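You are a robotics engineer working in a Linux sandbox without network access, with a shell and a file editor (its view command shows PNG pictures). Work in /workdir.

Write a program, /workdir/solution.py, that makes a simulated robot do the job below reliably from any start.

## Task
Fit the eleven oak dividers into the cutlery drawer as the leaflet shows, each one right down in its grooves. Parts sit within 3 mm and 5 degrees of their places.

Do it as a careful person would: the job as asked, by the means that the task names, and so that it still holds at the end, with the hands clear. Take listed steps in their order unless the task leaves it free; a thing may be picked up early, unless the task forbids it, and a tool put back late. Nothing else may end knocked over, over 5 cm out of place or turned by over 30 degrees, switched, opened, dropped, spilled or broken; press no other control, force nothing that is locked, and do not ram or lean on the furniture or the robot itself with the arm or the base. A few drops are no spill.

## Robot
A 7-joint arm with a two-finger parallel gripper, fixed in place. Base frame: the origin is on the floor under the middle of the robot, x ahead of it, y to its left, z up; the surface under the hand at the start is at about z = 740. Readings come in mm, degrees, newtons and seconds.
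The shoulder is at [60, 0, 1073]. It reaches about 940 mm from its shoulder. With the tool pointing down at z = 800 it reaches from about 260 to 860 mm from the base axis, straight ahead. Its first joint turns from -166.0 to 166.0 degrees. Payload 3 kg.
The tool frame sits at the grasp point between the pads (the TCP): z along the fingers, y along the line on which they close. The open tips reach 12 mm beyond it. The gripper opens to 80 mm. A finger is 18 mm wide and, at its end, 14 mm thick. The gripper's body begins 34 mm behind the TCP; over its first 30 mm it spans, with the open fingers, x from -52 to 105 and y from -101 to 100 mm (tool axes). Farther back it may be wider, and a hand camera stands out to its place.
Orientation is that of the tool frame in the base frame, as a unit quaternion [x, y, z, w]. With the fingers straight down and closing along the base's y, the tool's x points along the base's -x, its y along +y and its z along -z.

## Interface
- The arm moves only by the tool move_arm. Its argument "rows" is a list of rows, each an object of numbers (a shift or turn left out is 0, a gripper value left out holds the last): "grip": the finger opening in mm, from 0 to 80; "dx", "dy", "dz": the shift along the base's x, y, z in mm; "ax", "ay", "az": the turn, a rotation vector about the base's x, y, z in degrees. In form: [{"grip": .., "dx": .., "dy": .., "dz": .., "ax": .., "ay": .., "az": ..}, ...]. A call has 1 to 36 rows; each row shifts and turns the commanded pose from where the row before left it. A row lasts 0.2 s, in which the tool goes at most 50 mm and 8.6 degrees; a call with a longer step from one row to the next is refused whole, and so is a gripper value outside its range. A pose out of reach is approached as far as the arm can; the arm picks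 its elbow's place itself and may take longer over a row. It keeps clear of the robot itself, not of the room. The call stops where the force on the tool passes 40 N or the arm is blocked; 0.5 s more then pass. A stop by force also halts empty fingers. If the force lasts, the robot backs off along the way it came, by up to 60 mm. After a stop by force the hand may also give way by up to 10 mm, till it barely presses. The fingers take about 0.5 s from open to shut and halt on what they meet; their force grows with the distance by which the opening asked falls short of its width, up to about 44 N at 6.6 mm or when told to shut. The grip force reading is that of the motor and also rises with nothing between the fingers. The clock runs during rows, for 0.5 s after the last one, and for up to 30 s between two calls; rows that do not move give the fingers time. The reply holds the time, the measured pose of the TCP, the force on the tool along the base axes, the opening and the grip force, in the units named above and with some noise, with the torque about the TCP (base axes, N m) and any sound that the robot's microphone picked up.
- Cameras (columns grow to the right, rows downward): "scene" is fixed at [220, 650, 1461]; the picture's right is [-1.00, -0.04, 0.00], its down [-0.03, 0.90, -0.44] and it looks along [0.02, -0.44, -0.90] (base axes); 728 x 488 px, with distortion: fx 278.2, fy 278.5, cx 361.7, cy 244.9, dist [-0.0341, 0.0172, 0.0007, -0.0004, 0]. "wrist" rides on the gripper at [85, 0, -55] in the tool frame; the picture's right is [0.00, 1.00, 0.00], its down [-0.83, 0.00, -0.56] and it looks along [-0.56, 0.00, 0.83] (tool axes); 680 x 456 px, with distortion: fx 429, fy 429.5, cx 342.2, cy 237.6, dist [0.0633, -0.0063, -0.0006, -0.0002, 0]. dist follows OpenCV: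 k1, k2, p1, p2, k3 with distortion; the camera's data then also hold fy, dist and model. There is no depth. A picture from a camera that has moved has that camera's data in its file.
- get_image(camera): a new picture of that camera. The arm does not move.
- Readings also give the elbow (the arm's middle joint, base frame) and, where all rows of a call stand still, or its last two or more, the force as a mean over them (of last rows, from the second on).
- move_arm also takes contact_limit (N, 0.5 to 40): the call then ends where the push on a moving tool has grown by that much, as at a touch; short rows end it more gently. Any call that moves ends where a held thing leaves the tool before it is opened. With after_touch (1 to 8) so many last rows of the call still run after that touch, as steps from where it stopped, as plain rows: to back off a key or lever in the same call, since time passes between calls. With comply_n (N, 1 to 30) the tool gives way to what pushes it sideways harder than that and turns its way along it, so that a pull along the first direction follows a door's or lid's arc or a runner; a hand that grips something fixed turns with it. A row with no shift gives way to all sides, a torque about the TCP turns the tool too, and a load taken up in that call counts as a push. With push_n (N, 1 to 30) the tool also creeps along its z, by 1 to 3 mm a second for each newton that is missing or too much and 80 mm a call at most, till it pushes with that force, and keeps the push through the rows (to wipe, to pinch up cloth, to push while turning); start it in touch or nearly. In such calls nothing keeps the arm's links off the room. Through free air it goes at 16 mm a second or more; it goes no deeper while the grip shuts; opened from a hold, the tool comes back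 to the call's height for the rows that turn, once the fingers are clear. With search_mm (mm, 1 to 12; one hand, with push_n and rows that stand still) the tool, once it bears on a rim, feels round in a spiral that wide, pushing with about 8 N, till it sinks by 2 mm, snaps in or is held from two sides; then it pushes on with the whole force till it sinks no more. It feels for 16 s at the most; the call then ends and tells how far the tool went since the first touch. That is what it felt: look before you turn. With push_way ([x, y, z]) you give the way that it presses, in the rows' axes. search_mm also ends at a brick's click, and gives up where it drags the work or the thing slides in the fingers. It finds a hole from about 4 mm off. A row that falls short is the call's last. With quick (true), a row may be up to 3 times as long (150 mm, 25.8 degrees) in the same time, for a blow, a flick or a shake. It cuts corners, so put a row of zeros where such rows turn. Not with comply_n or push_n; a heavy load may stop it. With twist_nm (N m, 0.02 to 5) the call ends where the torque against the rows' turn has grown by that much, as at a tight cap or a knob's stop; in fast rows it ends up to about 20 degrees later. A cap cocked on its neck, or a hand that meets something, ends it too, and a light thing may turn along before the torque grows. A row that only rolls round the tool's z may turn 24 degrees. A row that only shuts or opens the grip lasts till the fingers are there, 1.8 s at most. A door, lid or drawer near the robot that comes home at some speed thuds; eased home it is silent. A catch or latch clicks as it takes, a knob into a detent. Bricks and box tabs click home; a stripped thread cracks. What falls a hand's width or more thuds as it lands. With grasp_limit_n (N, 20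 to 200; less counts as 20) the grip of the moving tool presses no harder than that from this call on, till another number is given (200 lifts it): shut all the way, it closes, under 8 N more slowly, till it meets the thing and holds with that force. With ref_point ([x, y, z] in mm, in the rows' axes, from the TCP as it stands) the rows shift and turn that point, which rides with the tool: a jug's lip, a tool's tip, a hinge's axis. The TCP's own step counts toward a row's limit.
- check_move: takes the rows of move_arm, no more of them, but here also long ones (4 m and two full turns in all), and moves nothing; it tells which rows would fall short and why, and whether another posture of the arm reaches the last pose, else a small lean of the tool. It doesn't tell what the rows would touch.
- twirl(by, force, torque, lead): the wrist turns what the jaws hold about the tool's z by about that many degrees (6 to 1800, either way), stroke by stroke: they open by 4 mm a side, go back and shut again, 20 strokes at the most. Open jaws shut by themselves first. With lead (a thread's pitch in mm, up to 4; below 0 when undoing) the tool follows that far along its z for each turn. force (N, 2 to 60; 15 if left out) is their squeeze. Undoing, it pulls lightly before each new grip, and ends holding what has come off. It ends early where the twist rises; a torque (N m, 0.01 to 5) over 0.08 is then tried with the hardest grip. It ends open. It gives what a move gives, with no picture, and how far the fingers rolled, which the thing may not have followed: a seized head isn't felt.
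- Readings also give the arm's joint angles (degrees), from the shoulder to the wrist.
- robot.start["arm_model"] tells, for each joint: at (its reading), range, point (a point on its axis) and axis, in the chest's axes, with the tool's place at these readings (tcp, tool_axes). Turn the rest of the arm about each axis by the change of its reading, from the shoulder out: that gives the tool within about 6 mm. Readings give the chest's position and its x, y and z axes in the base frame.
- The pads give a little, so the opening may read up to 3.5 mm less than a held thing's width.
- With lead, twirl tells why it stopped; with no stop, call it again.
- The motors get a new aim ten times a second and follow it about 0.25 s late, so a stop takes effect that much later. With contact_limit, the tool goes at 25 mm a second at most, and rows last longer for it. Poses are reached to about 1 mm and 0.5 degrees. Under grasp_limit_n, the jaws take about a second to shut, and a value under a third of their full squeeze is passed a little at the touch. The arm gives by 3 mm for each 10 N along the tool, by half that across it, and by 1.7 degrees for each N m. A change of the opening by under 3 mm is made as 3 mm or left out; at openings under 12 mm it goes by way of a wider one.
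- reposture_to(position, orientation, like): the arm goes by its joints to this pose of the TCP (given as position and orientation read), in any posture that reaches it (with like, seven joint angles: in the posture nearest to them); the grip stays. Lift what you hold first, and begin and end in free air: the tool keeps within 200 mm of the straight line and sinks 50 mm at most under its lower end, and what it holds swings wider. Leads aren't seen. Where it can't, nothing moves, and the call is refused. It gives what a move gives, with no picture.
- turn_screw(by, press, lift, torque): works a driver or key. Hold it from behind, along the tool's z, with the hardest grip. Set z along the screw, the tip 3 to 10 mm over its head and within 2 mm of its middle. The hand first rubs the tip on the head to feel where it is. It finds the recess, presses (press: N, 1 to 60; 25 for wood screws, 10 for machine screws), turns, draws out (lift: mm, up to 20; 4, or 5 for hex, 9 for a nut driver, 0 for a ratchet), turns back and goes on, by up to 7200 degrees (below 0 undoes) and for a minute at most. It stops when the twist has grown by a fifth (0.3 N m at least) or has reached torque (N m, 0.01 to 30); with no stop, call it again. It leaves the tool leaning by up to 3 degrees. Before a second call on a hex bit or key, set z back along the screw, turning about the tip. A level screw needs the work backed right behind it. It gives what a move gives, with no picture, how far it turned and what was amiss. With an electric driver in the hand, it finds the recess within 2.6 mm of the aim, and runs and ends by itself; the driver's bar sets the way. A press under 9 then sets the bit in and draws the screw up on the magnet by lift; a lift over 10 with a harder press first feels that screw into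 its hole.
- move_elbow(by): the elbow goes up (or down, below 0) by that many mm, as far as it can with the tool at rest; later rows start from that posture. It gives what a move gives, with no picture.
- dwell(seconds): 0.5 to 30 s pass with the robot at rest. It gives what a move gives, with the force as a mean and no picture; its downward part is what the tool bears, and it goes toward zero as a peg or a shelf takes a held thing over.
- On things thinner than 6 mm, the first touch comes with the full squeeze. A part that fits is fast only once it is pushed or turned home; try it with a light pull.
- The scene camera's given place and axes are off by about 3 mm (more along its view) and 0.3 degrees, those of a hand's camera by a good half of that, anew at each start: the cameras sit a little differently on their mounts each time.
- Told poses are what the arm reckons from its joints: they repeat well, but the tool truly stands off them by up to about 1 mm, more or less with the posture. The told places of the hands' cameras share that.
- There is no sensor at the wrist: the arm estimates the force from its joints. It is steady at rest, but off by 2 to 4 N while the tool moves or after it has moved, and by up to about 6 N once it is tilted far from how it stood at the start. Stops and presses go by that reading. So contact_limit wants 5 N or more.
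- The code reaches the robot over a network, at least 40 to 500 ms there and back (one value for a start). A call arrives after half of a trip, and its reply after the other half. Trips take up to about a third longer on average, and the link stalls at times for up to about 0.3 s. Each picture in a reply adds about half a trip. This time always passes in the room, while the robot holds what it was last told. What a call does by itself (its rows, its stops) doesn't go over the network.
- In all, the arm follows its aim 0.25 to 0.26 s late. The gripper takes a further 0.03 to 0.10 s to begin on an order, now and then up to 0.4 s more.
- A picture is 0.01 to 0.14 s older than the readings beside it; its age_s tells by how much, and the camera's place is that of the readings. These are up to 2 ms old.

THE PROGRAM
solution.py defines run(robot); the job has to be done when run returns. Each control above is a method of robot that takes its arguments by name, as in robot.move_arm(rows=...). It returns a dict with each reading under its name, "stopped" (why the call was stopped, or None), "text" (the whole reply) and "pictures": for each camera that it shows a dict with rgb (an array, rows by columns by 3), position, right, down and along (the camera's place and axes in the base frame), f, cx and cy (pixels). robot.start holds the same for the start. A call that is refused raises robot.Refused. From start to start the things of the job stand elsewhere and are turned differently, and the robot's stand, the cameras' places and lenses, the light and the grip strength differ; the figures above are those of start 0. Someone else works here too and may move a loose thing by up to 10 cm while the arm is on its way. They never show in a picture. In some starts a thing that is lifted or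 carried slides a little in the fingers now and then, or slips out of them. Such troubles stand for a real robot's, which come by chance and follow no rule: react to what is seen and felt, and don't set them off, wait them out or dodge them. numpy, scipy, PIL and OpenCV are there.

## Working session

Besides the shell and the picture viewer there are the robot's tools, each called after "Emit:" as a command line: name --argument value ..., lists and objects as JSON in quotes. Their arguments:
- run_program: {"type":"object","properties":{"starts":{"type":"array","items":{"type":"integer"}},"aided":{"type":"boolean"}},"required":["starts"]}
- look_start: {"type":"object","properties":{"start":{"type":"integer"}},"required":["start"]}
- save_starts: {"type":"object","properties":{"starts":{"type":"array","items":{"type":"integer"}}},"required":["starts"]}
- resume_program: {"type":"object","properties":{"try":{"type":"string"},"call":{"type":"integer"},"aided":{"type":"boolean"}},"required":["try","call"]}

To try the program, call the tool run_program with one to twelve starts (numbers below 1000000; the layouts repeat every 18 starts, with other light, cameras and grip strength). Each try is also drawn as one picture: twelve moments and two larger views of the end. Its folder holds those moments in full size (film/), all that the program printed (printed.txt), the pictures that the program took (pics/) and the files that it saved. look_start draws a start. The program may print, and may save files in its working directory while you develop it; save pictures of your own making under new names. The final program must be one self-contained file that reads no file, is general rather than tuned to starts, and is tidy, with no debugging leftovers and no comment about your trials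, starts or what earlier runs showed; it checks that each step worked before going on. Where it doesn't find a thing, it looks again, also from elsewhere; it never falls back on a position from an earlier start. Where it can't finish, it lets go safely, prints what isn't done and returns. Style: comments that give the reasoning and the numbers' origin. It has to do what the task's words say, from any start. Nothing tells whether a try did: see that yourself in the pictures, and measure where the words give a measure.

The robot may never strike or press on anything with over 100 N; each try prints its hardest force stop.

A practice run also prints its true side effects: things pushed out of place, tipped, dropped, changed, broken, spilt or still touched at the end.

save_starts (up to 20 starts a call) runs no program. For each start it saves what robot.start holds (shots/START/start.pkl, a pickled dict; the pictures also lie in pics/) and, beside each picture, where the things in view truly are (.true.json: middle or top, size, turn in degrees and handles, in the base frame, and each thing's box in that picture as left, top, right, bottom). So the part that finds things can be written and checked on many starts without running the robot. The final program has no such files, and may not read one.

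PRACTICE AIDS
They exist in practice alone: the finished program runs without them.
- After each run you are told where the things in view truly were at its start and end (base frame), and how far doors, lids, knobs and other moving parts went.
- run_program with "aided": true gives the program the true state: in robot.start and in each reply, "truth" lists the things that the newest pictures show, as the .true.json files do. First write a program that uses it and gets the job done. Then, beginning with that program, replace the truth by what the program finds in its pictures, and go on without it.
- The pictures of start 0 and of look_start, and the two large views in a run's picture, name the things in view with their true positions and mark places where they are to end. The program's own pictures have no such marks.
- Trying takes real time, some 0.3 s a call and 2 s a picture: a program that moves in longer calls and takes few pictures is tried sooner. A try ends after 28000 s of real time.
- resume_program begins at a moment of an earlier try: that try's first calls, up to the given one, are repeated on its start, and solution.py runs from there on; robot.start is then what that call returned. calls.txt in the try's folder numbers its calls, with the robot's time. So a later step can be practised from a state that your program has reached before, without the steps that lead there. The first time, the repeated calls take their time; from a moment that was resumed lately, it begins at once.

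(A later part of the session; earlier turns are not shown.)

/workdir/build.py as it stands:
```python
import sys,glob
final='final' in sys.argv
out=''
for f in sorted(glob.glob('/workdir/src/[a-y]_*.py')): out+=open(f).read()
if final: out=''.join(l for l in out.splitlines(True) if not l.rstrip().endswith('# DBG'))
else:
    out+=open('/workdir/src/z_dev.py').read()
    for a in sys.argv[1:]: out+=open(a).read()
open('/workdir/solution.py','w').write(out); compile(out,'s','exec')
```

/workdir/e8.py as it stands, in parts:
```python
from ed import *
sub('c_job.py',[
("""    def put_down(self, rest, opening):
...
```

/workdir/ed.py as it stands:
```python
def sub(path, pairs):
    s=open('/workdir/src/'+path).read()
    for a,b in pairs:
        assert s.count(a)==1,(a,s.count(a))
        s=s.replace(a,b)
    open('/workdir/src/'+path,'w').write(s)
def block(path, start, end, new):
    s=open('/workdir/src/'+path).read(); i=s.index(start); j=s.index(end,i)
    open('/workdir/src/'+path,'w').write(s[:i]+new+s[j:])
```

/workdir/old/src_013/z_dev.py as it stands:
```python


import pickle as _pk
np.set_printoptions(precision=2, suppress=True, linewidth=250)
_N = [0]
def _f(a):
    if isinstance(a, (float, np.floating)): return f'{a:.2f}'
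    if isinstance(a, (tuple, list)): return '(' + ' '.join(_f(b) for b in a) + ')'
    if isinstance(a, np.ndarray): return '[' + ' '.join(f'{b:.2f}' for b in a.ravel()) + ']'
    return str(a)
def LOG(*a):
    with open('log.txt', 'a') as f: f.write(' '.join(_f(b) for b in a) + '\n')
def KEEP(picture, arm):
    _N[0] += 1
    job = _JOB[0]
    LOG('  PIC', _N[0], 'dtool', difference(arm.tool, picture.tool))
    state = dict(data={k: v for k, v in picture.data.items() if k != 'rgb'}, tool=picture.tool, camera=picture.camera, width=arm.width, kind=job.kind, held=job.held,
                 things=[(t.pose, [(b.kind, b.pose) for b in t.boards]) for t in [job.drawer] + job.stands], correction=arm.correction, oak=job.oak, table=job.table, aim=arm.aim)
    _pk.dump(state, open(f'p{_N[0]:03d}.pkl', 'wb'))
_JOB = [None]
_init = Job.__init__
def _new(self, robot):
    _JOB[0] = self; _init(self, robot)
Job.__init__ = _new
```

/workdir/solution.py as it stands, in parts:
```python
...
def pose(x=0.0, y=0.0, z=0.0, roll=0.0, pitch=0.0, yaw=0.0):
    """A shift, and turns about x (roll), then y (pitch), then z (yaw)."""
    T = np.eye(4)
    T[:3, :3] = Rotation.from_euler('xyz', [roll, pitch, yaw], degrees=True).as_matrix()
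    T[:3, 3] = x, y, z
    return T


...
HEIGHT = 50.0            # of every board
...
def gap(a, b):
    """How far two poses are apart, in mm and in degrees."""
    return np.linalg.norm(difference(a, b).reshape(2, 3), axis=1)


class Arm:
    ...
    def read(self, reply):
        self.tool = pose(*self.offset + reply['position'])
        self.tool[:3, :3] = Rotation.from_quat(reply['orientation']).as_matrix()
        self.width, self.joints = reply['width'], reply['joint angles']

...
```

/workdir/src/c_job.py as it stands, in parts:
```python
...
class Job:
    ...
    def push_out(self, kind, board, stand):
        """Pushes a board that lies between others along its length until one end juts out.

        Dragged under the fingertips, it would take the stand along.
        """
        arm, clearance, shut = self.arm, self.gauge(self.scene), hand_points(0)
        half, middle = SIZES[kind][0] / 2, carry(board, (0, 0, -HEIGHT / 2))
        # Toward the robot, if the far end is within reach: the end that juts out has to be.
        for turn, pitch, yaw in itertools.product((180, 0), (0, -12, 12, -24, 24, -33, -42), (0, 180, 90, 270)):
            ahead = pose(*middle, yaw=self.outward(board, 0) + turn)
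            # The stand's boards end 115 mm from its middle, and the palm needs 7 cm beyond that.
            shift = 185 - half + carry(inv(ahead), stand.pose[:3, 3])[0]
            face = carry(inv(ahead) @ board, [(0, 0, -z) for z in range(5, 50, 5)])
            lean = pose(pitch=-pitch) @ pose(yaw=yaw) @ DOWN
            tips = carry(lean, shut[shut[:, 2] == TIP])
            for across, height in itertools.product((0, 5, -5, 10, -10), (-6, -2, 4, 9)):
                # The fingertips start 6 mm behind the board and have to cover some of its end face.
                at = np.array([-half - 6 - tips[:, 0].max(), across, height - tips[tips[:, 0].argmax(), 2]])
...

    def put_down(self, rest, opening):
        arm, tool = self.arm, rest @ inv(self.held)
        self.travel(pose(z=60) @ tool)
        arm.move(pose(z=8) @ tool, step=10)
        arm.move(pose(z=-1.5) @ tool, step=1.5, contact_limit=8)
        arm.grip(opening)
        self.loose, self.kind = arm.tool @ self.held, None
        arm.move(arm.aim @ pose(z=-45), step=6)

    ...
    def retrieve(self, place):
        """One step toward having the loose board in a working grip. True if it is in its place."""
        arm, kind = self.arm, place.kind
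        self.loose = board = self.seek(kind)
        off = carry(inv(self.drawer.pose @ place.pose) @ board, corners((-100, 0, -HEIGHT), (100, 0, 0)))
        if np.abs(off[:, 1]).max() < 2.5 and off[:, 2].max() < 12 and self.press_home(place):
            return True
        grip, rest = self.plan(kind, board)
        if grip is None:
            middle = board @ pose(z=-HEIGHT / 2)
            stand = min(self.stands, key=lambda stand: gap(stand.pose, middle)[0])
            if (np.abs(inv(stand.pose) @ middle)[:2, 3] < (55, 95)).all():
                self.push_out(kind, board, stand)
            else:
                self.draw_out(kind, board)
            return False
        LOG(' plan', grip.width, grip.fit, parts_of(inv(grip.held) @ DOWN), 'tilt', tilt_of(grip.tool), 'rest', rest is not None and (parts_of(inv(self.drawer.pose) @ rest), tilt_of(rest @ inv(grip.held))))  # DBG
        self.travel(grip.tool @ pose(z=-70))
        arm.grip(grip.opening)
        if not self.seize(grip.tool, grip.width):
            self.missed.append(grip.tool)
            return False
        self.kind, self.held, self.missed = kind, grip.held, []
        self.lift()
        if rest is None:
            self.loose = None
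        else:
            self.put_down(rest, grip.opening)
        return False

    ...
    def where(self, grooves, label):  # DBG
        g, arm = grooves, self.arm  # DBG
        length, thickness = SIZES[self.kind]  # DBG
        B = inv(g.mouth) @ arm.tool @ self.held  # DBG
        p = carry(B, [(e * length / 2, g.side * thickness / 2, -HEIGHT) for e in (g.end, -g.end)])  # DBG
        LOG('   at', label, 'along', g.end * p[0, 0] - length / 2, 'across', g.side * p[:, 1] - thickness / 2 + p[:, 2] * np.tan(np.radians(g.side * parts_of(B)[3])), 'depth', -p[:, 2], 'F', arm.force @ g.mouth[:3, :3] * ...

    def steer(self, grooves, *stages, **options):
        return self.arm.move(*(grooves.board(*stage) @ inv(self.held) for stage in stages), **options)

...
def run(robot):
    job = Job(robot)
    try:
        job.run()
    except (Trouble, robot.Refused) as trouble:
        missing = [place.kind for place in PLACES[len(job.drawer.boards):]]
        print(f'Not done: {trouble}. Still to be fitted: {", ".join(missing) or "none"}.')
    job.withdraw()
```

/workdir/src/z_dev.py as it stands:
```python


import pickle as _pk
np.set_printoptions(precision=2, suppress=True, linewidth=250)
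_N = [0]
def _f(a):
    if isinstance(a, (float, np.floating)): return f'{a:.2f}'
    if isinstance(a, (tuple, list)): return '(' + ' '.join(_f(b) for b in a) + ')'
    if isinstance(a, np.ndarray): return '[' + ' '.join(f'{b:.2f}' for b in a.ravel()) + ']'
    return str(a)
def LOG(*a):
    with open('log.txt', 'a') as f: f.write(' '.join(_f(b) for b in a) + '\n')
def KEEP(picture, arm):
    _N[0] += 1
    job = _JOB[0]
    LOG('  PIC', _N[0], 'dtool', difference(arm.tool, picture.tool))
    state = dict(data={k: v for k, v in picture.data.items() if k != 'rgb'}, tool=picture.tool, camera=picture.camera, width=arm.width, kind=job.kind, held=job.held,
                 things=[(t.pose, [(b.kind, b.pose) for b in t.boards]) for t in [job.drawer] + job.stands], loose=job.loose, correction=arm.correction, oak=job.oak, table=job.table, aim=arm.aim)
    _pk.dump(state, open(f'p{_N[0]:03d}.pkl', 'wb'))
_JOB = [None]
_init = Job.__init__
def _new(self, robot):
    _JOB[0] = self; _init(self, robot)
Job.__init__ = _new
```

```bash
cd /workdir && python - <<'E'
from ed import *
sub('c_job.py',[
("        # Toward the robot, if the far end is within reach: the end that juts out has to be.\n",
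 "        # Toward the robot if the far end can be reached, since the jutting end is gripped next.\n"),
("""        for turn, pitch, yaw in itertools.product((180, 0), (0, -12, 12, -24, 24, -33, -42), (0, 180, 90, 270)):
""","""        pitches = 0, -12, 12, -24, 24, -33, -42
        for turn, pitch, yaw in itertools.product((180, 0), pitches, (0, 180, 90, 270)):
"""),
("""            middle = board @ pose(z=-HEIGHT / 2)
            stand = min(self.stands, key=lambda stand: gap(stand.pose, middle)[0])
""","""            # With its middle between the combs of a stand, it rests on the stand alone.
            middle = board @ pose(z=-HEIGHT / 2)
            stand = min(self.stands, key=lambda stand: gap(stand.pose, middle)[0])
"""),
("""    def put_down(self, rest, opening):
""","""    def put_down(self, rest, opening):
        \"\"\"Lowers the held board to a pose until it is borne, lets go and draws the fingers back.\"\"\"
"""),
])
E
python build.py final; sed -n '/^    def put_down/,$p' solution.py | head -150
```

```text
    def put_down(self, rest, opening):
        """Lowers the held board to a pose until it is borne, lets go and draws the fingers back."""
        arm, tool = self.arm, rest @ inv(self.held)
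        self.travel(pose(z=60) @ tool)
        arm.move(pose(z=8) @ tool, step=10)
        arm.move(pose(z=-1.5) @ tool, step=1.5, contact_limit=8)
        arm.grip(opening)
        self.loose, self.kind = arm.tool @ self.held, None
        arm.move(arm.aim @ pose(z=-45), step=6)

    def set_aside(self):
        """Stands the held board on the front panel."""
        rests = self.rests(self.kind, True)[:2 * len(ways_up(self.kind))]
        self.put_down(min(rests, key=lambda rest: gap(rest @ inv(self.held), self.arm.aim)[1]), OPENING)

    def retrieve(self, place):
        """One step toward having the loose board in a working grip. True if it is in its place."""
        arm, kind = self.arm, place.kind
        self.loose = board = self.seek(kind)
        off = carry(inv(self.drawer.pose @ place.pose) @ board, corners((-100, 0, -HEIGHT), (100, 0, 0)))
        if np.abs(off[:, 1]).max() < 2.5 and off[:, 2].max() < 12 and self.press_home(place):
            return True
        grip, rest = self.plan(kind, board)
        if grip is None:
            # With its middle between the combs of a stand, it rests on the stand alone.
            middle = board @ pose(z=-HEIGHT / 2)
            stand = min(self.stands, key=lambda stand: gap(stand.pose, middle)[0])
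            if (np.abs(inv(stand.pose) @ middle)[:2, 3] < (55, 95)).all():
                self.push_out(kind, board, stand)
            else:
                self.draw_out(kind, board)
            return False
        self.travel(grip.tool @ pose(z=-70))
        arm.grip(grip.opening)
        if not self.seize(grip.tool, grip.width):
            self.missed.append(grip.tool)
            return False
        self.kind, self.held, self.missed = kind, grip.held, []
        self.lift()
        if rest is None:
            self.loose = None
        else:
            self.put_down(rest, grip.opening)
        return False

    # ------------------------------------------------------------ fitting a board

    def lift(self):
        """Draws the board up slowly, as it may still stick between things."""
        self.arm.move(pose(z=25) @ self.arm.aim, step=5)

    def way_round(self, place):
        """The place's pose in the drawer, turned end for end where that suits the hand better."""
        clearance = self.gauge([self.drawer])

        def cost(T):
            tool = self.drawer.pose @ T @ inv(self.held)
            cramped = clearance(carry(pose(z=20) @ tool, hand_points(OPENING))) < 1
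            return not self.arm.reaches(tool), cramped, abs(self.arm.wrist_for(tool) + 45)

        turns = (0,) if place.kind == 'end liner' else (0, 180)
        return min((place.pose @ pose(yaw=turn) for turn in turns), key=cost)

    def hover(self, place):
        """Measures the drawer and the held board anew. Gives the grooves, or None if that fails."""
        arm, kind = self.arm, place.kind
        for aside in (0, 18, -18, 0):
            seat = self.way_round(place)
            x, y = seat[:2, 3]

            def over(x):
                """The tool's pose with the board over that x of the drawer, and the way it looks."""
                board = self.drawer.pose @ pose(x - seat[0, 3]) @ seat @ pose(y=aside)
                tool = raised(board @ inv(self.held), CRUISE)
                return tool, pose(*board[:3, 3], yaw=heading_of(tool))

            tool, middle = over(np.clip(x, -140, 140))
            self.travel(arm.aimed(tool, carry(middle, (-30, 0, 0))))
            if not self.follow(self.drawer, self.look()):
                self.find(self.drawer)
                continue
            # Then with the pale floor behind all of the board's end, from 30 mm inside the nearer wall.
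            tool, middle = over(np.clip(x, -140, 140) if kind in CROSSWISE else FRONT_BAY)
            lower_edge = carry(tool @ self.held, (np.sign(self.held[0, 0]) * SIZES[kind][0] / 2, 0, -HEIGHT))
            self.travel(arm.aimed(tool, carry(middle, (-77, 0, -HEIGHT)), lower_edge))
            fit = fit_held(arm.look(), kind, self.held)
            if fit.support_along(0)[0] > 0.7 and fit.support > 0.75:
                self.held, self.crease = fit.pose, fit.crease
                return Grooves(kind, self.drawer.pose, seat, self.held, arm.shoulder)
        return None


    def steer(self, grooves, *stages, **options):
        return self.arm.move(*(grooves.board(*stage) @ inv(self.held) for stage in stages), **options)

    def depths(self, grooves):
        """How deep the two ends are in the grooves. An end that is caught pivots the board."""
        picture = self.arm.look()
        crease = crease_row(picture, self.kind, self.held)
        # The light moves the crease by up to 4 rows, which is one degree.
        if abs(crease - self.crease) > 4:
            self.held, self.crease = pivoted(picture, self.kind, self.held, crease - self.crease), crease
        return grooves.depths(self.arm.tool @ self.held)

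    def enter(self, grooves):
        """Feels the board 14 mm into its grooves. True if both ends have gone in.

        Leant over, the board shows the grooves only a corner, which finds them from 2 mm off.
        Each stage starts to one side of the aim and goes past it, so that a wall stops the board
        whatever the arm's error; the arm and the pads give way by the rest.
        """
        # At this depth the leant board takes up all but 2.4 mm of the groove's width.
        dip = (SIZES[self.kind][1] - 1.6) * np.tan(np.radians(LEAN)) + 0.5
        self.travel(raised(grooves.board(-1.3, -1.3, -25, 6, 5.5) @ inv(self.held), self.arm.aim[2, 3]))
        if not self.steer(grooves, (-1.3, -1.3, -25, 6, 5.5), (-1.3, -1.3, -4, LEAN, 5.5), step=20, turn=4):
            return False
        stages = [(-1.3, -1.3, dip, LEAN, 5.5),      # the leading corner dips into its groove
                  (1.6, -1.3, dip, LEAN, 5.5),       # and goes along to the groove's bottom,
                  (1.6, -1.3, dip, LEAN, -3),        # which lets the other end down into its own
                  (1.0, 2.2, dip, LEAN, -3),         # both ends go across to the grooves' sides
                  (0.6, 2.0, 5.5, 0, -2),            # and about those the board is stood up
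                  (0.3, 0.5, 14, 0)]
        for stage in stages:
            went = self.steer(grooves, stage, step=1.5, turn=2.5, contact_limit=20)
            if not went:
                return False
        return self.depths(grooves).min() > 4

    def lower(self, grooves):
        """Takes the board down until the fingertips are at the grooves' mouth. True if it followed."""
        # At the front, the finger widens 16 mm above its tip and only so far fits beside the panel.
        stop = self.drawer.pose[2, 3] + FRONT[1][2] - 16 if grooves.at_front else grooves.mouth[2, 3] + 2
        tips = carry(grooves.board(0, 0, 0) @ inv(self.held), corners((-9, 0, TIP), (9, 0, TIP)))
        deepest = tips[:, 2].min() - stop
        if grooves.at_front:
            self.steer(grooves, (0.3, 0.5, deepest, 2), step=3, contact_limit=12)
            return True
        # Halfway down, a two-slot divider's slots have to pass the bottoms of the three-slot ones.
        for depth, step in ((HEIGHT / 2 - 4, 3), (deepest, 1.5)):
            for _ in range(3):
                went = self.steer(grooves, (0.3, 0.5, depth), step=step, contact_limit=9)
                if went:
                    break
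                reached = grooves.depths(self.arm.tool @ self.held).mean() + 1.2
                ring = [(0.3 + 1.8 * np.cos(a), 0.3 + 1.8 * np.sin(a), reached)
                        for a in np.radians(np.arange(45, 406, 90))]
                self.steer(grooves, *ring, (0.5, 0.4, reached), step=1.2, contact_limit=20)
        return self.depths(grooves).min() > 18

    def press(self, place, along):
```

```bash
cd /workdir && python - <<'E'
from ed import *
sub('c_job.py',[
("""            went = self.steer(grooves, stage, step=1.5, turn=2.5, contact_limit=20)
            self.where(grooves, stages.index(stage))  # DBG
            if not went:
                return False
""","""            if not self.steer(grooves, stage, step=1.5, turn=2.5, contact_limit=20):
                self.where(grooves, stages.index(stage))  # DBG
                return False
            self.where(grooves, stages.index(stage))  # DBG
"""),
("""    except (Trouble, robot.Refused) as trouble:
""","""    except Exception as trouble:     # whatever it was, the hand still has to let go and come clear
"""),
])
s=open('build.py').read()
s=s.replace("""endswith('# DBG'))
""","""endswith('# DBG')).replace('\\n\\n\\n    ','\\n\\n    ')
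""")
open('build.py','w').write(s)
E
python build.py final; python - <<'E'
s=open('/workdir/solution.py').read()
print(len(s.splitlines()), max(map(len,s.splitlines())), s.count('\n\n\n    '), s.count('LOG'), s.count('DBG'))
E
tail -32 solution.py; cp solution.py v/final_a.py
```

```text
1730 112 0 0 0
            if fit.support < 0.5 or proud > 2:
                places.append(place)
        return places

    def run(self):
        self.calibrate()
        for stand in self.stands:
            self.find(stand)
        for place in PLACES:
            self.fit(place)
        for place in self.doubtful():
            if not self.press_home(place):
                raise Trouble(f'one {place.kind} is not right down in its grooves')

    def withdraw(self):
        """Lets go of a board that is still held, and raises the hand clear of everything."""
        arm = self.arm
        with contextlib.suppress(Trouble, Slipped, arm.robot.Refused):
            if self.kind:
                self.set_aside()
        with contextlib.suppress(Slipped, arm.robot.Refused):
            arm.move(raised(arm.aim, max(arm.aim[2, 3], CRUISE + 40)), step=20)


def run(robot):
    job = Job(robot)
    try:
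        job.run()
    except Exception as trouble:     # whatever it was, the hand still has to let go and come clear
        missing = [place.kind for place in PLACES[len(job.drawer.boards):]]
        print(f'Not done: {trouble}. Still to be fitted: {", ".join(missing) or "none"}.')
    job.withdraw()
```

Emit:
run_program --starts '[117,118,119,120,121,122,123,124,125,126,127,128]'

```text
start 117: the program ran to its end; ended at 748 s after 385 calls; force stops 0; side effects: none; picture: runs/033_start117/film.png
truly, at the start (base frame, mm): drawer carcass middle [448.0, 265.0, 792.0], turned -48.0 degrees; end liner middle [210.0, 607.0, 771.0], turned 33.0 degrees; end liner middle [265.0, 524.0, 771.0], turned 33.0 degrees; grooved divider middle [229.0, 579.0, 771.0], turned 33.0 degrees; three-slot divider middle [192.0, 634.0, 771.0], turned 33.0 degrees; three-slot divider middle [247.0, 552.0, 771.0], turned 33.0 degrees; two-slot divider middle [759.0, 163.0, 771.0], turned 54.0 degrees; two-slot divider middle [813.0, 124.0, 771.0], turned 54.0 degrees; two-slot divider middle [866.0, 85.0, 771.0], turned 54.0 degrees; plain divider middle [786.0, 143.0, 771.0], turned 54.0 degrees; plain divider middle [839.0, 105.0, 771.0], turned 54.0 degrees; plain divider middle [893.0, 66.0, 771.0], turned 54.0 degrees; slotted stand middle [229.0, 579.0, 749.0], turned -57.0 degrees
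truly, at the end (base frame, mm): drawer carcass middle [446.0, 266.0, 792.0], turned -48.0 degrees; end liner middle [594.0, 100.0, 777.0], turned 41.0 degrees; end liner middle [324.0, 405.0, 777.0], turned -139.0 degrees; grooved divider middle [481.0, 227.0, 777.0], turned 42.0 degrees; three-slot divider middle [556.0, 143.0, 777.0], turned 42.0 degrees; three-slot divider middle [519.0, 185.0, 777.0], turned 42.0 degrees; two-slot divider middle [537.0, 164.0, 777.0], turned 132.0 degrees; two-slot divider middle [495.0, 126.0, 777.0], turned 132.0 degrees; two-slot divider middle [579.0, 201.0, 777.0], turned 132.0 degrees; plain divider middle [402.0, 316.0, 777.0], turned 132.0 degrees; plain divider middle [360.0, 279.0, 777.0], turned 132.0 degrees; plain divider middle [444.0, 354.0, 777.0], turned 131.0 degrees

start 118: the program ran to its end; ended at 745 s after 407 calls; force stops 0; side effects: none; picture: runs/033_start118/film.png
truly, at the start (base frame, mm): drawer carcass middle [466.0, 474.0, 792.0], turned 142.0 degrees; end liner middle [231.0, 798.0, 771.0], turned 41.0 degrees; end liner middle [296.0, 723.0, 771.0], turned 41.0 degrees; grooved divider middle [253.0, 773.0, 771.0], turned 41.0 degrees; three-slot divider middle [210.0, 823.0, 771.0], turned 41.0 degrees; three-slot divider middle [274.0, 748.0, 771.0], turned 41.0 degrees; two-slot divider middle [632.0, 199.0, 771.0], turned 38.0 degrees; two-slot divider middle [672.0, 146.0, 771.0], turned 38.0 degrees; two-slot divider middle [713.0, 94.0, 771.0], turned 38.0 degrees; plain divider middle [652.0, 173.0, 771.0], turned 38.0 degrees; plain divider middle [693.0, 120.0, 771.0], turned 38.0 degrees; plain divider middle [733.0, 68.0, 771.0], turned 38.0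 degrees; slotted stand middle [682.0, 133.0, 749.0], turned -52.0 degrees
truly, at the end (base frame, mm): drawer carcass middle [467.0, 474.0, 792.0], turned 142.0 degrees; end liner middle [292.0, 612.0, 777.0], turned -128.0 degrees; end liner middle [613.0, 359.0, 777.0], turned 52.0 degrees; grooved divider middle [426.0, 506.0, 777.0], turned 52.0 degrees; three-slot divider middle [337.0, 576.0, 777.0], turned 52.0 degrees; three-slot divider middle [381.0, 542.0, 777.0], turned 52.0 degrees; two-slot divider middle [359.0, 559.0, 777.0], turned 142.0 degrees; two-slot divider middle [394.0, 603.0, 777.0], turned 142.0 degrees; two-slot divider middle [324.0, 515.0, 777.0], turned -38.0 degrees; plain divider middle [519.0, 433.0, 777.0], turned 142.0 degrees; plain divider middle [554.0, 476.0, 777.0], turned 142.0 degrees; plain divider middle [485.0, 388.0, 777.0], turned 142.0 degrees

start 119: the program ran to its end; ended at 769 s after 397 calls; force stops 0; side effects: none; picture: runs/033_start119/film.png
truly, at the start (base frame, mm): drawer carcass middle [291.0, 440.0, 792.0], turned -37.0 degrees; end liner middle [67.0, 812.0, 771.0], turned 43.0 degrees; end liner middle [134.0, 739.0, 771.0], turned 43.0 degrees; grooved divider middle [89.0, 787.0, 771.0], turned 43.0 degrees; three-slot divider middle [44.0, 836.0, 771.0], turned 43.0 degrees; three-slot divider middle [112.0, 763.0, 771.0], turned 43.0 degrees; two-slot divider middle [659.0, 342.0, 771.0], turned 9.0 degrees; two-slot divider middle [669.0, 277.0, 771.0], turned 9.0 degrees; two-slot divider middle [680.0, 212.0, 771.0], turned 9.0 degrees; plain divider middle [664.0, 310.0, 771.0], turned 9.0 degrees; plain divider middle [675.0, 245.0, 771.0], turned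 9.0 degrees; plain divider middle [685.0, 180.0, 771.0], turned 9.0 degrees; slotted stand middle [672.0, 261.0, 749.0], turned -81.0 degrees
truly, at the end (base frame, mm): drawer carcass middle [290.0, 441.0, 792.0], turned -37.0 degrees; end liner middle [467.0, 307.0, 777.0], turned 53.0 degrees; end liner middle [143.0, 553.0, 777.0], turned -127.0 degrees; grooved divider middle [332.0, 409.0, 777.0], turned 53.0 degrees; three-slot divider middle [422.0, 341.0, 777.0], turned 53.0 degrees; three-slot divider middle [377.0, 375.0, 777.0], turned 53.0 degrees; two-slot divider middle [399.0, 358.0, 777.0], turned 143.0 degrees; two-slot divider middle [366.0, 313.0, 777.0], turned 143.0 degrees; two-slot divider middle [434.0, 403.0, 777.0], turned 143.0 degrees; plain divider middle [237.0, 481.0, 777.0], turned 143.0 degrees; plain divider middle [203.0, 436.0, 777.0], turned 143.0 degrees; plain divider middle [271.0, 526.0, 777.0], turned 143.0 degrees

start 120: the program ran to its end; ended at 77 s after 37 calls; force stops 0; side effects: none; picture: runs/033_start120/film.png
truly, at the start (base frame, mm): drawer carcass middle [475.0, 416.0, 792.0], turned -47.0 degrees; end liner middle [184.0, 738.0, 771.0], turned 44.0 degrees; end liner middle [253.0, 667.0, 771.0], turned 44.0 degrees; grooved divider middle [207.0, 714.0, 771.0], turned 44.0 degrees; three-slot divider middle [161.0, 762.0, 771.0], turned 44.0 degrees; three-slot divider middle [230.0, 690.0, 771.0], turned 44.0 degrees; two-slot divider middle [646.0, 107.0, 771.0], turned 61.0 degrees; two-slot divider middle [704.0, 75.0, 771.0], turned 61.0 degrees; two-slot divider middle [762.0, 43.0, 771.0], turned 61.0 degrees; plain divider middle [675.0, 91.0, 771.0],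 turned 61.0 degrees; plain divider middle [733.0, 59.0, 771.0], turned 61.0 degrees; plain divider middle [791.0, 27.0, 771.0], turned 61.0 degrees; slotted stand middle [718.0, 67.0, 749.0], turned -29.0 degrees
truly, at the end (base frame, mm): drawer carcass middle [475.0, 416.0, 792.0], turned -47.0 degrees; end liner middle [184.0, 738.0, 771.0], turned 44.0 degrees; end liner middle [253.0, 667.0, 771.0], turned 44.0 degrees; grooved divider middle [207.0, 714.0, 771.0], turned 44.0 degrees; three-slot divider middle [161.0, 762.0, 771.0], turned 44.0 degrees; three-slot divider middle [230.0, 690.0, 771.0], turned 44.0 degrees; two-slot divider middle [646.0, 107.0, 771.0], turned 61.0 degrees; two-slot divider middle [704.0, 75.0, 771.0], turned 61.0 degrees; two-slot divider middle [762.0, 43.0, 771.0], turned 61.0 degrees; plain divider middle [675.0, 91.0, 771.0], turned 61.0 degrees; plain divider middle [733.0, 59.0, 771.0], turned 61.0 degrees; plain divider middle [791.0, 27.0, 771.0], turned 61.0 degrees
Not done: the pictures of the drawer do not agree. Still to be fitted: end liner, end liner, grooved divider, three-slot divider, three-slot divider, two-slot divider, two-slot divider, two-slot divider, plain divider, plain divider, plain divider.

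start 121: the program ran to its end; ended at 765 s after 376 calls; force stops 0; side effects: none; picture: runs/033_start121/film.png
truly, at the start (base frame, mm): drawer carcass middle [414.0, 472.0, 792.0], turned -45.0 degrees; end liner middle [81.0, 769.0, 771.0], turned 30.0 degrees; end liner middle [130.0, 683.0, 771.0], turned 30.0 degrees; grooved divider middle [97.0, 740.0, 771.0], turned 30.0 degrees; three-slot divider middle [64.0, 797.0, 771.0], turned 30.0 degrees; three-slot divider middle [114.0, 711.0, 771.0], turned 30.0 degrees; two-slot divider middle [656.0, 263.0, 771.0], turned 24.0 degrees; two-slot divider middle [683.0, 203.0, 771.0], turned 24.0 degrees; two-slot divider middle [710.0, 143.0, 771.0], turned 24.0 degrees; plain divider middle [670.0, 233.0, 771.0], turned 24.0 degrees; plain divider middle [697.0, 173.0, 771.0], turned 24.0 degrees; plain divider middle [724.0, 113.0, 771.0], turned 24.0 degrees; slotted stand middle [690.0, 188.0, 749.0], turned -66.0 degrees
truly, at the end (base frame, mm): drawer carcass middle [413.0, 473.0, 792.0], turned -45.0 degrees; end liner middle [569.0, 314.0, 777.0], turned 45.0 degrees; end liner middle [284.0, 604.0, 777.0], turned -135.0 degrees; grooved divider middle [450.0, 436.0, 777.0], turned 45.0 degrees; three-slot divider middle [529.0, 355.0, 777.0], turned 45.0 degrees; three-slot divider middle [490.0, 395.0, 777.0], turned 45.0 degrees; two-slot divider middle [510.0, 375.0, 777.0], turned 135.0 degrees; two-slot divider middle [470.0, 335.0, 777.0], turned 134.0 degrees; two-slot divider middle [549.0, 414.0, 777.0], turned 134.0 degrees; plain divider middle [367.0, 520.0, 777.0], turned 135.0 degrees; plain divider middle [327.0, 480.0, 777.0], turned 135.0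 degrees; plain divider middle [407.0, 559.0, 777.0], turned 135.0 degrees

start 122: the program ran to its end; ended at 733 s after 393 calls; force stops 1, the hardest at 40 N; side effects: none; picture: runs/033_start122/film.png
truly, at the start (base frame, mm): drawer carcass middle [392.0, 319.0, 792.0], turned 140.0 degrees; end liner middle [82.0, 629.0, 771.0], turned 15.0 degrees; end liner middle [106.0, 533.0, 771.0], turned 15.0 degrees; grooved divider middle [90.0, 597.0, 771.0], turned 15.0 degrees; three-slot divider middle [73.0, 661.0, 771.0], turned 15.0 degrees; three-slot divider middle [98.0, 565.0, 771.0], turned 15.0 degrees; two-slot divider middle [728.0, 213.0, 771.0], turned 35.0 degrees; two-slot divider middle [767.0, 160.0, 771.0], turned 35.0 degrees; two-slot divider middle [805.0, 106.0, 771.0], turned 35.0 degrees; plain divider middle [747.0, 186.0, 771.0], turned 35.0 degrees; plain divider middle [786.0, 133.0, 771.0], turned 35.0 degrees; plain divider middle [824.0, 79.0, 771.0], turned 35.0 degrees
truly, at the end (base frame, mm): drawer carcass middle [392.0, 319.0, 792.0], turned 140.0 degrees; end liner middle [222.0, 463.0, 777.0], turned -130.0 degrees; end liner middle [533.0, 199.0, 777.0], turned 50.0 degrees; grooved divider middle [353.0, 353.0, 777.0], turned 50.0 degrees; three-slot divider middle [266.0, 426.0, 777.0], turned 50.0 degrees; three-slot divider middle [308.0, 389.0, 777.0], turned 50.0 degrees; two-slot divider middle [287.0, 408.0, 777.0], turned 140.0 degrees; two-slot divider middle [324.0, 450.0, 777.0], turned 140.0 degrees; two-slot divider middle [251.0, 365.0, 777.0], turned 140.0 degrees; plain divider middle [443.0, 276.0, 777.0], turned 140.0 degrees; plain divider middle [479.0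, 318.0, 777.0], turned 140.0 degrees; plain divider middle [407.0, 233.0, 777.0], turned 140.0 degrees

start 123: the program ran to its end; ended at 771 s after 426 calls; force stops 0; side effects: none; picture: runs/033_start123/film.png
truly, at the start (base frame, mm): drawer carcass middle [419.0, 353.0, 792.0], turned 131.0 degrees; end liner middle [159.0, 651.0, 771.0], turned 30.0 degrees; end liner middle [209.0, 566.0, 771.0], turned 30.0 degrees; grooved divider middle [176.0, 623.0, 771.0], turned 30.0 degrees; three-slot divider middle [142.0, 680.0, 771.0], turned 30.0 degrees; three-slot divider middle [192.0, 594.0, 771.0], turned 30.0 degrees; two-slot divider middle [701.0, 193.0, 771.0], turned 75.0 degrees; two-slot divider middle [765.0, 176.0, 771.0], turned 75.0 degrees; two-slot divider middle [829.0, 159.0, 771.0], turned 75.0 degrees; plain divider middle [733.0, 185.0, 771.0], turned 75.0 degrees; plain divider middle [797.0, 168.0, 771.0], turned 75.0 degrees; plain divider middle [861.0, 150.0, 771.0], turned 75.0 degrees
truly, at the end (base frame, mm): drawer carcass middle [420.0, 352.0, 792.0], turned 131.0 degrees; end liner middle [273.0, 519.0, 777.0], turned -139.0 degrees; end liner middle [542.0, 212.0, 777.0], turned 41.0 degrees; grooved divider middle [386.0, 391.0, 777.0], turned 41.0 degrees; three-slot divider middle [311.0, 476.0, 777.0], turned 41.0 degrees; three-slot divider middle [348.0, 434.0, 777.0], turned 41.0 degrees; two-slot divider middle [330.0, 455.0, 777.0], turned 131.0 degrees; two-slot divider middle [372.0, 491.0, 777.0], turned 131.0 degrees; two-slot divider middle [288.0, 418.0, 777.0], turned 131.0 degrees; plain divider middle [464.0, 302.0, 777.0], turned 131.0 degrees; plain divider middle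 [506.0, 338.0, 777.0], turned 131.0 degrees; plain divider middle [422.0, 265.0, 777.0], turned -49.0 degrees; slotted stand middle [176.0, 623.0, 749.0], turned -60.0 degrees; leaflet middle [618.0, 566.0, 873.0], turned -47.0 degrees

start 124: the program ran to its end; ended at 775 s after 379 calls; force stops 0; side effects: none; picture: runs/033_start124/film.png
truly, at the start (base frame, mm): drawer carcass middle [469.0, 498.0, 792.0], turned -42.0 degrees; end liner middle [186.0, 782.0, 771.0], turned 53.0 degrees; end liner middle [264.0, 722.0, 771.0], turned 53.0 degrees; grooved divider middle [212.0, 762.0, 771.0], turned 53.0 degrees; three-slot divider middle [160.0, 802.0, 771.0], turned 53.0 degrees; three-slot divider middle [238.0, 742.0, 771.0], turned 53.0 degrees; two-slot divider middle [792.0, 341.0, 771.0], turned 12.0 degrees; two-slot divider middle [806.0, 277.0, 771.0], turned 12.0 degrees; two-slot divider middle [820.0, 212.0, 771.0], turned 12.0 degrees; plain divider middle [799.0, 309.0, 771.0], turned 12.0 degrees; plain divider middle [813.0, 245.0, 771.0], turned 12.0 degrees; plain divider middle [828.0, 180.0, 771.0], turned 12.0 degrees; slotted stand middle [212.0, 762.0, 749.0], turned -37.0 degrees
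truly, at the end (base frame, mm): drawer carcass middle [469.0, 499.0, 792.0], turned -42.0 degrees; end liner middle [634.0, 350.0, 777.0], turned 48.0 degrees; end liner middle [331.0, 624.0, 777.0], turned -132.0 degrees; grooved divider middle [508.0, 464.0, 777.0], turned 48.0 degrees; three-slot divider middle [591.0, 389.0, 777.0], turned 48.0 degrees; three-slot divider middle [550.0, 427.0, 777.0], turned 48.0 degrees; two-slot divider middle [570.0, 407.0, 777.0], turned 138.0 degrees; two-slot divider middle [533.0, 366.0, 777.0], turned 138.0 degrees; two-slot divider middle [608.0, 449.0, 777.0], turned 138.0 degrees; plain divider middle [419.0, 544.0, 777.0], turned 138.0 degrees; plain divider middle [381.0, 502.0, 777.0], turned 138.0 degrees; plain divider middle [457.0, 585.0, 777.0], turned 138.0 degrees

start 125: the program ran to its end; ended at 856 s after 460 calls; force stops 0; side effects: none; picture: runs/033_start125/film.png
truly, at the start (base frame, mm): drawer carcass middle [397.0, 483.0, 792.0], turned -37.0 degrees; end liner middle [78.0, 761.0, 771.0], turned 50.0 degrees; end liner middle [154.0, 697.0, 771.0], turned 50.0 degrees; grooved divider middle [103.0, 739.0, 771.0], turned 50.0 degrees; three-slot divider middle [52.0, 782.0, 771.0], turned 50.0 degrees; three-slot divider middle [128.0, 718.0, 771.0], turned 50.0 degrees; two-slot divider middle [623.0, 235.0, 771.0], turned 10.0 degrees; two-slot divider middle [635.0, 170.0, 771.0], turned 10.0 degrees; two-slot divider middle [646.0, 105.0, 771.0], turned 10.0 degrees; plain divider middle [629.0, 203.0, 771.0], turned 10.0 degrees; plain divider middle [640.0, 138.0, 771.0], turned 10.0 degrees; plain divider middle [652.0, 73.0, 771.0], turned 10.0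 degrees; slotted stand middle [637.0, 154.0, 749.0], turned -80.0 degrees
truly, at the end (base frame, mm): drawer carcass middle [395.0, 485.0, 792.0], turned -37.0 degrees; end liner middle [574.0, 352.0, 777.0], turned 53.0 degrees; end liner middle [247.0, 596.0, 777.0], turned -127.0 degrees; grooved divider middle [438.0, 453.0, 777.0], turned 53.0 degrees; three-slot divider middle [528.0, 386.0, 777.0], turned 53.0 degrees; three-slot divider middle [483.0, 419.0, 777.0], turned 53.0 degrees; two-slot divider middle [505.0, 402.0, 777.0], turned 143.0 degrees; two-slot divider middle [472.0, 357.0, 777.0], turned 143.0 degrees; two-slot divider middle [539.0, 447.0, 777.0], turned 143.0 degrees; plain divider middle [342.0, 525.0, 777.0], turned 143.0 degrees; plain divider middle [309.0, 479.0, 777.0], turned 143.0 degrees; plain divider middle [376.0, 569.0, 777.0], turned 143.0 degrees

start 126: the program ran to its end; ended at 863 s after 454 calls; force stops 0; side effects: none; picture: runs/033_start126/film.png
truly, at the start (base frame, mm): drawer carcass middle [451.0, 436.0, 792.0], turned -43.0 degrees; end liner middle [167.0, 725.0, 771.0], turned 46.0 degrees; end liner middle [238.0, 656.0, 771.0], turned 46.0 degrees; grooved divider middle [191.0, 702.0, 771.0], turned 46.0 degrees; three-slot divider middle [143.0, 748.0, 771.0], turned 46.0 degrees; three-slot divider middle [214.0, 679.0, 771.0], turned 46.0 degrees; two-slot divider middle [611.0, 137.0, 771.0], turned 63.0 degrees; two-slot divider middle [669.0, 106.0, 771.0], turned 63.0 degrees; two-slot divider middle [728.0, 76.0, 771.0], turned 63.0 degrees; plain divider middle [640.0, 121.0, 771.0], turned 63.0 degrees; plain divider middle [699.0, 91.0, 771.0],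 turned 63.0 degrees; plain divider middle [757.0, 61.0, 771.0], turned 63.0 degrees; slotted stand middle [684.0, 99.0, 749.0], turned -27.0 degrees
truly, at the end (base frame, mm): drawer carcass middle [450.0, 437.0, 792.0], turned -43.0 degrees; end liner middle [614.0, 286.0, 777.0], turned 47.0 degrees; end liner middle [315.0, 563.0, 777.0], turned -133.0 degrees; grooved divider middle [489.0, 401.0, 777.0], turned 47.0 degrees; three-slot divider middle [571.0, 325.0, 777.0], turned 47.0 degrees; three-slot divider middle [530.0, 363.0, 777.0], turned 47.0 degrees; two-slot divider middle [551.0, 344.0, 777.0], turned 137.0 degrees; two-slot divider middle [513.0, 302.0, 777.0], turned 137.0 degrees; two-slot divider middle [589.0, 385.0, 777.0], turned 137.0 degrees; plain divider middle [401.0, 482.0, 777.0], turned 137.0 degrees; plain divider middle [364.0, 440.0, 777.0], turned 137.0 degrees; plain divider middle [440.0, 523.0, 777.0], turned 137.0 degrees

start 127: the program ran to its end; ended at 709 s after 376 calls; force stops 0; side effects: none; picture: runs/033_start127/film.png
truly, at the start (base frame, mm): drawer carcass middle [519.0, 320.0, 792.0], turned -44.0 degrees; end liner middle [254.0, 664.0, 771.0], turned 41.0 degrees; end liner middle [319.0, 589.0, 771.0], turned 41.0 degrees; grooved divider middle [276.0, 639.0, 771.0], turned 41.0 degrees; three-slot divider middle [233.0, 689.0, 771.0], turned 41.0 degrees; three-slot divider middle [297.0, 614.0, 771.0], turned 41.0 degrees; two-slot divider middle [765.0, 74.0, 771.0], turned 14.0 degrees; two-slot divider middle [781.0, 10.0, 771.0], turned 14.0 degrees; two-slot divider middle [797.0, -54.0, 771.0], turned 14.0 degrees; plain divider middle [773.0, 42.0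, 771.0], turned 14.0 degrees; plain divider middle [789.0, -22.0, 771.0], turned 14.0 degrees; plain divider middle [805.0, -86.0, 771.0], turned 14.0 degrees; slotted stand middle [276.0, 639.0, 749.0], turned -49.0 degrees
truly, at the end (base frame, mm): drawer carcass middle [519.0, 320.0, 792.0], turned -44.0 degrees; end liner middle [679.0, 167.0, 777.0], turned 46.0 degrees; end liner middle [385.0, 448.0, 777.0], turned -134.0 degrees; grooved divider middle [557.0, 284.0, 777.0], turned 46.0 degrees; three-slot divider middle [638.0, 206.0, 777.0], turned 46.0 degrees; three-slot divider middle [597.0, 245.0, 777.0], turned 46.0 degrees; two-slot divider middle [618.0, 225.0, 777.0], turned 136.0 degrees; two-slot divider middle [579.0, 185.0, 777.0], turned 136.0 degrees; two-slot divider middle [657.0, 266.0, 777.0], turned 136.0 degrees; plain divider middle [471.0, 366.0, 777.0], turned 136.0 degrees; plain divider middle [432.0, 325.0, 777.0], turned 136.0 degrees; plain divider middle [510.0, 406.0, 777.0], turned 136.0 degrees

start 128: the program ran to its end; ended at 760 s after 383 calls; force stops 0; side effects: none; picture: runs/033_start128/film.png
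truly, at the start (base frame, mm): drawer carcass middle [420.0, 364.0, 792.0], turned -43.0 degrees; end liner middle [180.0, 708.0, 771.0], turned 41.0 degrees; end liner middle [245.0, 634.0, 771.0], turned 41.0 degrees; grooved divider middle [202.0, 683.0, 771.0], turned 41.0 degrees; three-slot divider middle [158.0, 733.0, 771.0], turned 41.0 degrees; three-slot divider middle [223.0, 659.0, 771.0], turned 41.0 degrees; two-slot divider middle [716.0, 216.0, 771.0], turned 45.0 degrees; two-slot divider middle [763.0, 169.0, 771.0], turned 45.0 degrees; two-slot divider middle [809.0, 122.0, 771.0], turned 45.0 degrees; plain divider middle [740.0, 192.0, 771.0], turned 45.0 degrees; plain divider middle [786.0, 145.0, 771.0], turned 45.0 degrees; plain divider middle [832.0, 98.0, 771.0], turned 45.0 degrees; slotted stand middle [202.0, 683.0, 749.0], turned -49.0 degrees
truly, at the end (base frame, mm): drawer carcass middle [419.0, 366.0, 792.0], turned -43.0 degrees; end liner middle [581.0, 214.0, 777.0], turned 47.0 degrees; end liner middle [284.0, 494.0, 777.0], turned -133.0 degrees; grooved divider middle [457.0, 331.0, 777.0], turned 47.0 degrees; three-slot divider middle [539.0, 254.0, 777.0], turned 47.0 degrees; three-slot divider middle [498.0, 292.0, 777.0], turned 47.0 degrees; two-slot divider middle [518.0, 272.0, 777.0], turned 137.0 degrees; two-slot divider middle [480.0, 232.0, 777.0], turned 137.0 degrees; two-slot divider middle [557.0, 313.0, 777.0], turned 137.0 degrees; plain divider middle [371.0, 412.0, 777.0], turned 137.0 degrees; plain divider middle [332.0, 371.0, 777.0], turned 137.0 degrees; plain divider middle [409.0, 453.0, 777.0], turned 137.0 degrees
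```

```bash
cd /workdir && cp -r runs/033_start120 data/ && ls data/033_start120/pics | head -40 | paste -sd' '; python build.py; cat pics.py rp.py
```

```text
000_scene.json 000_scene.png 000_wrist.json 000_wrist.png 002_wrist.json 002_wrist.png 005_wrist.json 005_wrist.png 007_wrist.json 007_wrist.png 010_wrist.json 010_wrist.png 012_wrist.json 012_wrist.png 015_wrist.json 015_wrist.png 017_wrist.json 017_wrist.png 020_wrist.json 020_wrist.png 022_wrist.json 022_wrist.png 025_wrist.json 025_wrist.png 027_wrist.json 027_wrist.png 030_wrist.json 030_wrist.png 032_wrist.json 032_wrist.png 035_wrist.json 035_wrist.png 037_wrist.json 037_wrist.png 040_wrist.json 040_wrist.png 042_wrist.json 042_wrist.png 045_wrist.json 045_wrist.png
import sys,glob,cv2,numpy as np
run=sys.argv[1]; cols=int(sys.argv[2]); d=(glob.glob(f'/workdir/data/{run}*')+glob.glob(f'/workdir/runs/{run}*'))[0]; F=sorted(glob.glob(d+'/pics/*wrist.png'))
ims=[]
for n in sys.argv[3:]:
    im=cv2.imread(F[int(n)]); cv2.putText(im,n,(8,28),0,1,(0,255,255),2); ims.append(im)
while len(ims)%cols: ims.append(ims[0]*0)
cv2.imwrite('/workdir/v/p.jpg',np.vstack([np.hstack(ims[i:i+cols]) for i in range(0,len(ims),cols)]),[1,92])
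import sys,glob,pickle; sys.path[:0]=['/workdir']
import importlib,solution; from solution import *
def get(run,n):
    d=(glob.glob(f'/workdir/data/{run}*')+glob.glob(f'/workdir/runs/{run}*'))[0]
    s=pickle.load(open(f'{d}/p{n:03d}.pkl','rb')); F=sorted(glob.glob(d+'/pics/*wrist.png'))
    data=dict(s['data'],rgb=cv2.imread(F[n])[:,:,::-1].copy()); p=Picture(data); p.tool=s['tool']; p.camera=s['camera']
    for side in (1,-1):
        for thick, low, high in ((15, -8, TIP), (28, -34, -3)):
            p.cover(carry(p.tool,corners((-10, side*s['width']/2, low), (10, side*(s['width']/2+thick), high))),10)
    return p,s
def draw(p,items,scale=2,box=None):
    im=cv2.resize(p.data['rgb'][:,:,::-1],None,fx=scale,fy=scale,interpolation=cv2.INTER_CUBIC)
    for pts,col in items:
        for u in p.project(pts):
            if u[0]>-500: cv2.circle(im,tuple(np.round((u+.5)*scale-.5).astype(int).tolist()),1,col,-1)
    if box: im=im[box[1]*scale:box[3]*scale,box[0]*scale:box[2]*scale]
    return im
```

Emit:
run_program --starts '[120]'

```text
start 120: the program ran to its end; ended at 1079 s after 478 calls; force stops 0; side effects: none; picture: runs/034_start120/film.png
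truly, at the start (base frame, mm): drawer carcass middle [475.0, 416.0, 792.0], turned -47.0 degrees; end liner middle [184.0, 738.0, 771.0], turned 44.0 degrees; end liner middle [253.0, 667.0, 771.0], turned 44.0 degrees; grooved divider middle [207.0, 714.0, 771.0], turned 44.0 degrees; three-slot divider middle [161.0, 762.0, 771.0], turned 44.0 degrees; three-slot divider middle [230.0, 690.0, 771.0], turned 44.0 degrees; two-slot divider middle [646.0, 107.0, 771.0], turned 61.0 degrees; two-slot divider middle [704.0, 75.0, 771.0], turned 61.0 degrees; two-slot divider middle [762.0, 43.0, 771.0], turned 61.0 degrees; plain divider middle [675.0, 91.0, 771.0], turned 61.0 degrees; plain divider middle [733.0, 59.0, 771.0], turned 61.0 degrees; plain divider middle [791.0, 27.0, 771.0], turned 61.0 degrees; slotted stand middle [718.0, 67.0, 749.0], turned -29.0 degrees
truly, at the end (base frame, mm): drawer carcass middle [475.0, 416.0, 792.0], turned -47.0 degrees; end liner middle [184.0, 737.0, 771.0], turned 44.0 degrees; end liner middle [297.0, 543.0, 870.0], turned -136.0 degrees; grooved divider middle [207.0, 714.0, 771.0], turned 44.0 degrees; three-slot divider middle [161.0, 761.0, 771.0], turned 44.0 degrees; three-slot divider middle [230.0, 690.0, 771.0], turned 44.0 degrees; two-slot divider middle [646.0, 107.0, 771.0], turned 61.0 degrees; two-slot divider middle [704.0, 75.0, 771.0], turned 61.0 degrees; two-slot divider middle [762.0, 43.0, 771.0], turned 61.0 degrees; plain divider middle [675.0, 91.0, 771.0], turned 61.0 degrees; plain divider middle [733.0, 59.0, 771.0], turned 61.0 degrees; plain divider middle [791.0, 27.0, 771.0], turned 61.0 degrees; slotted stand middle [207.0, 714.0, 749.0], turned -46.0 degrees; leaflet middle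 [738.0, 568.0, 873.0], turned -40.0 degrees
Not done: the end liner would not go into its grooves. Still to be fitted: end liner, end liner, grooved divider, three-slot divider, three-slot divider, two-slot divider, two-slot divider, two-slot divider, plain divider, plain divider, plain divider.
```

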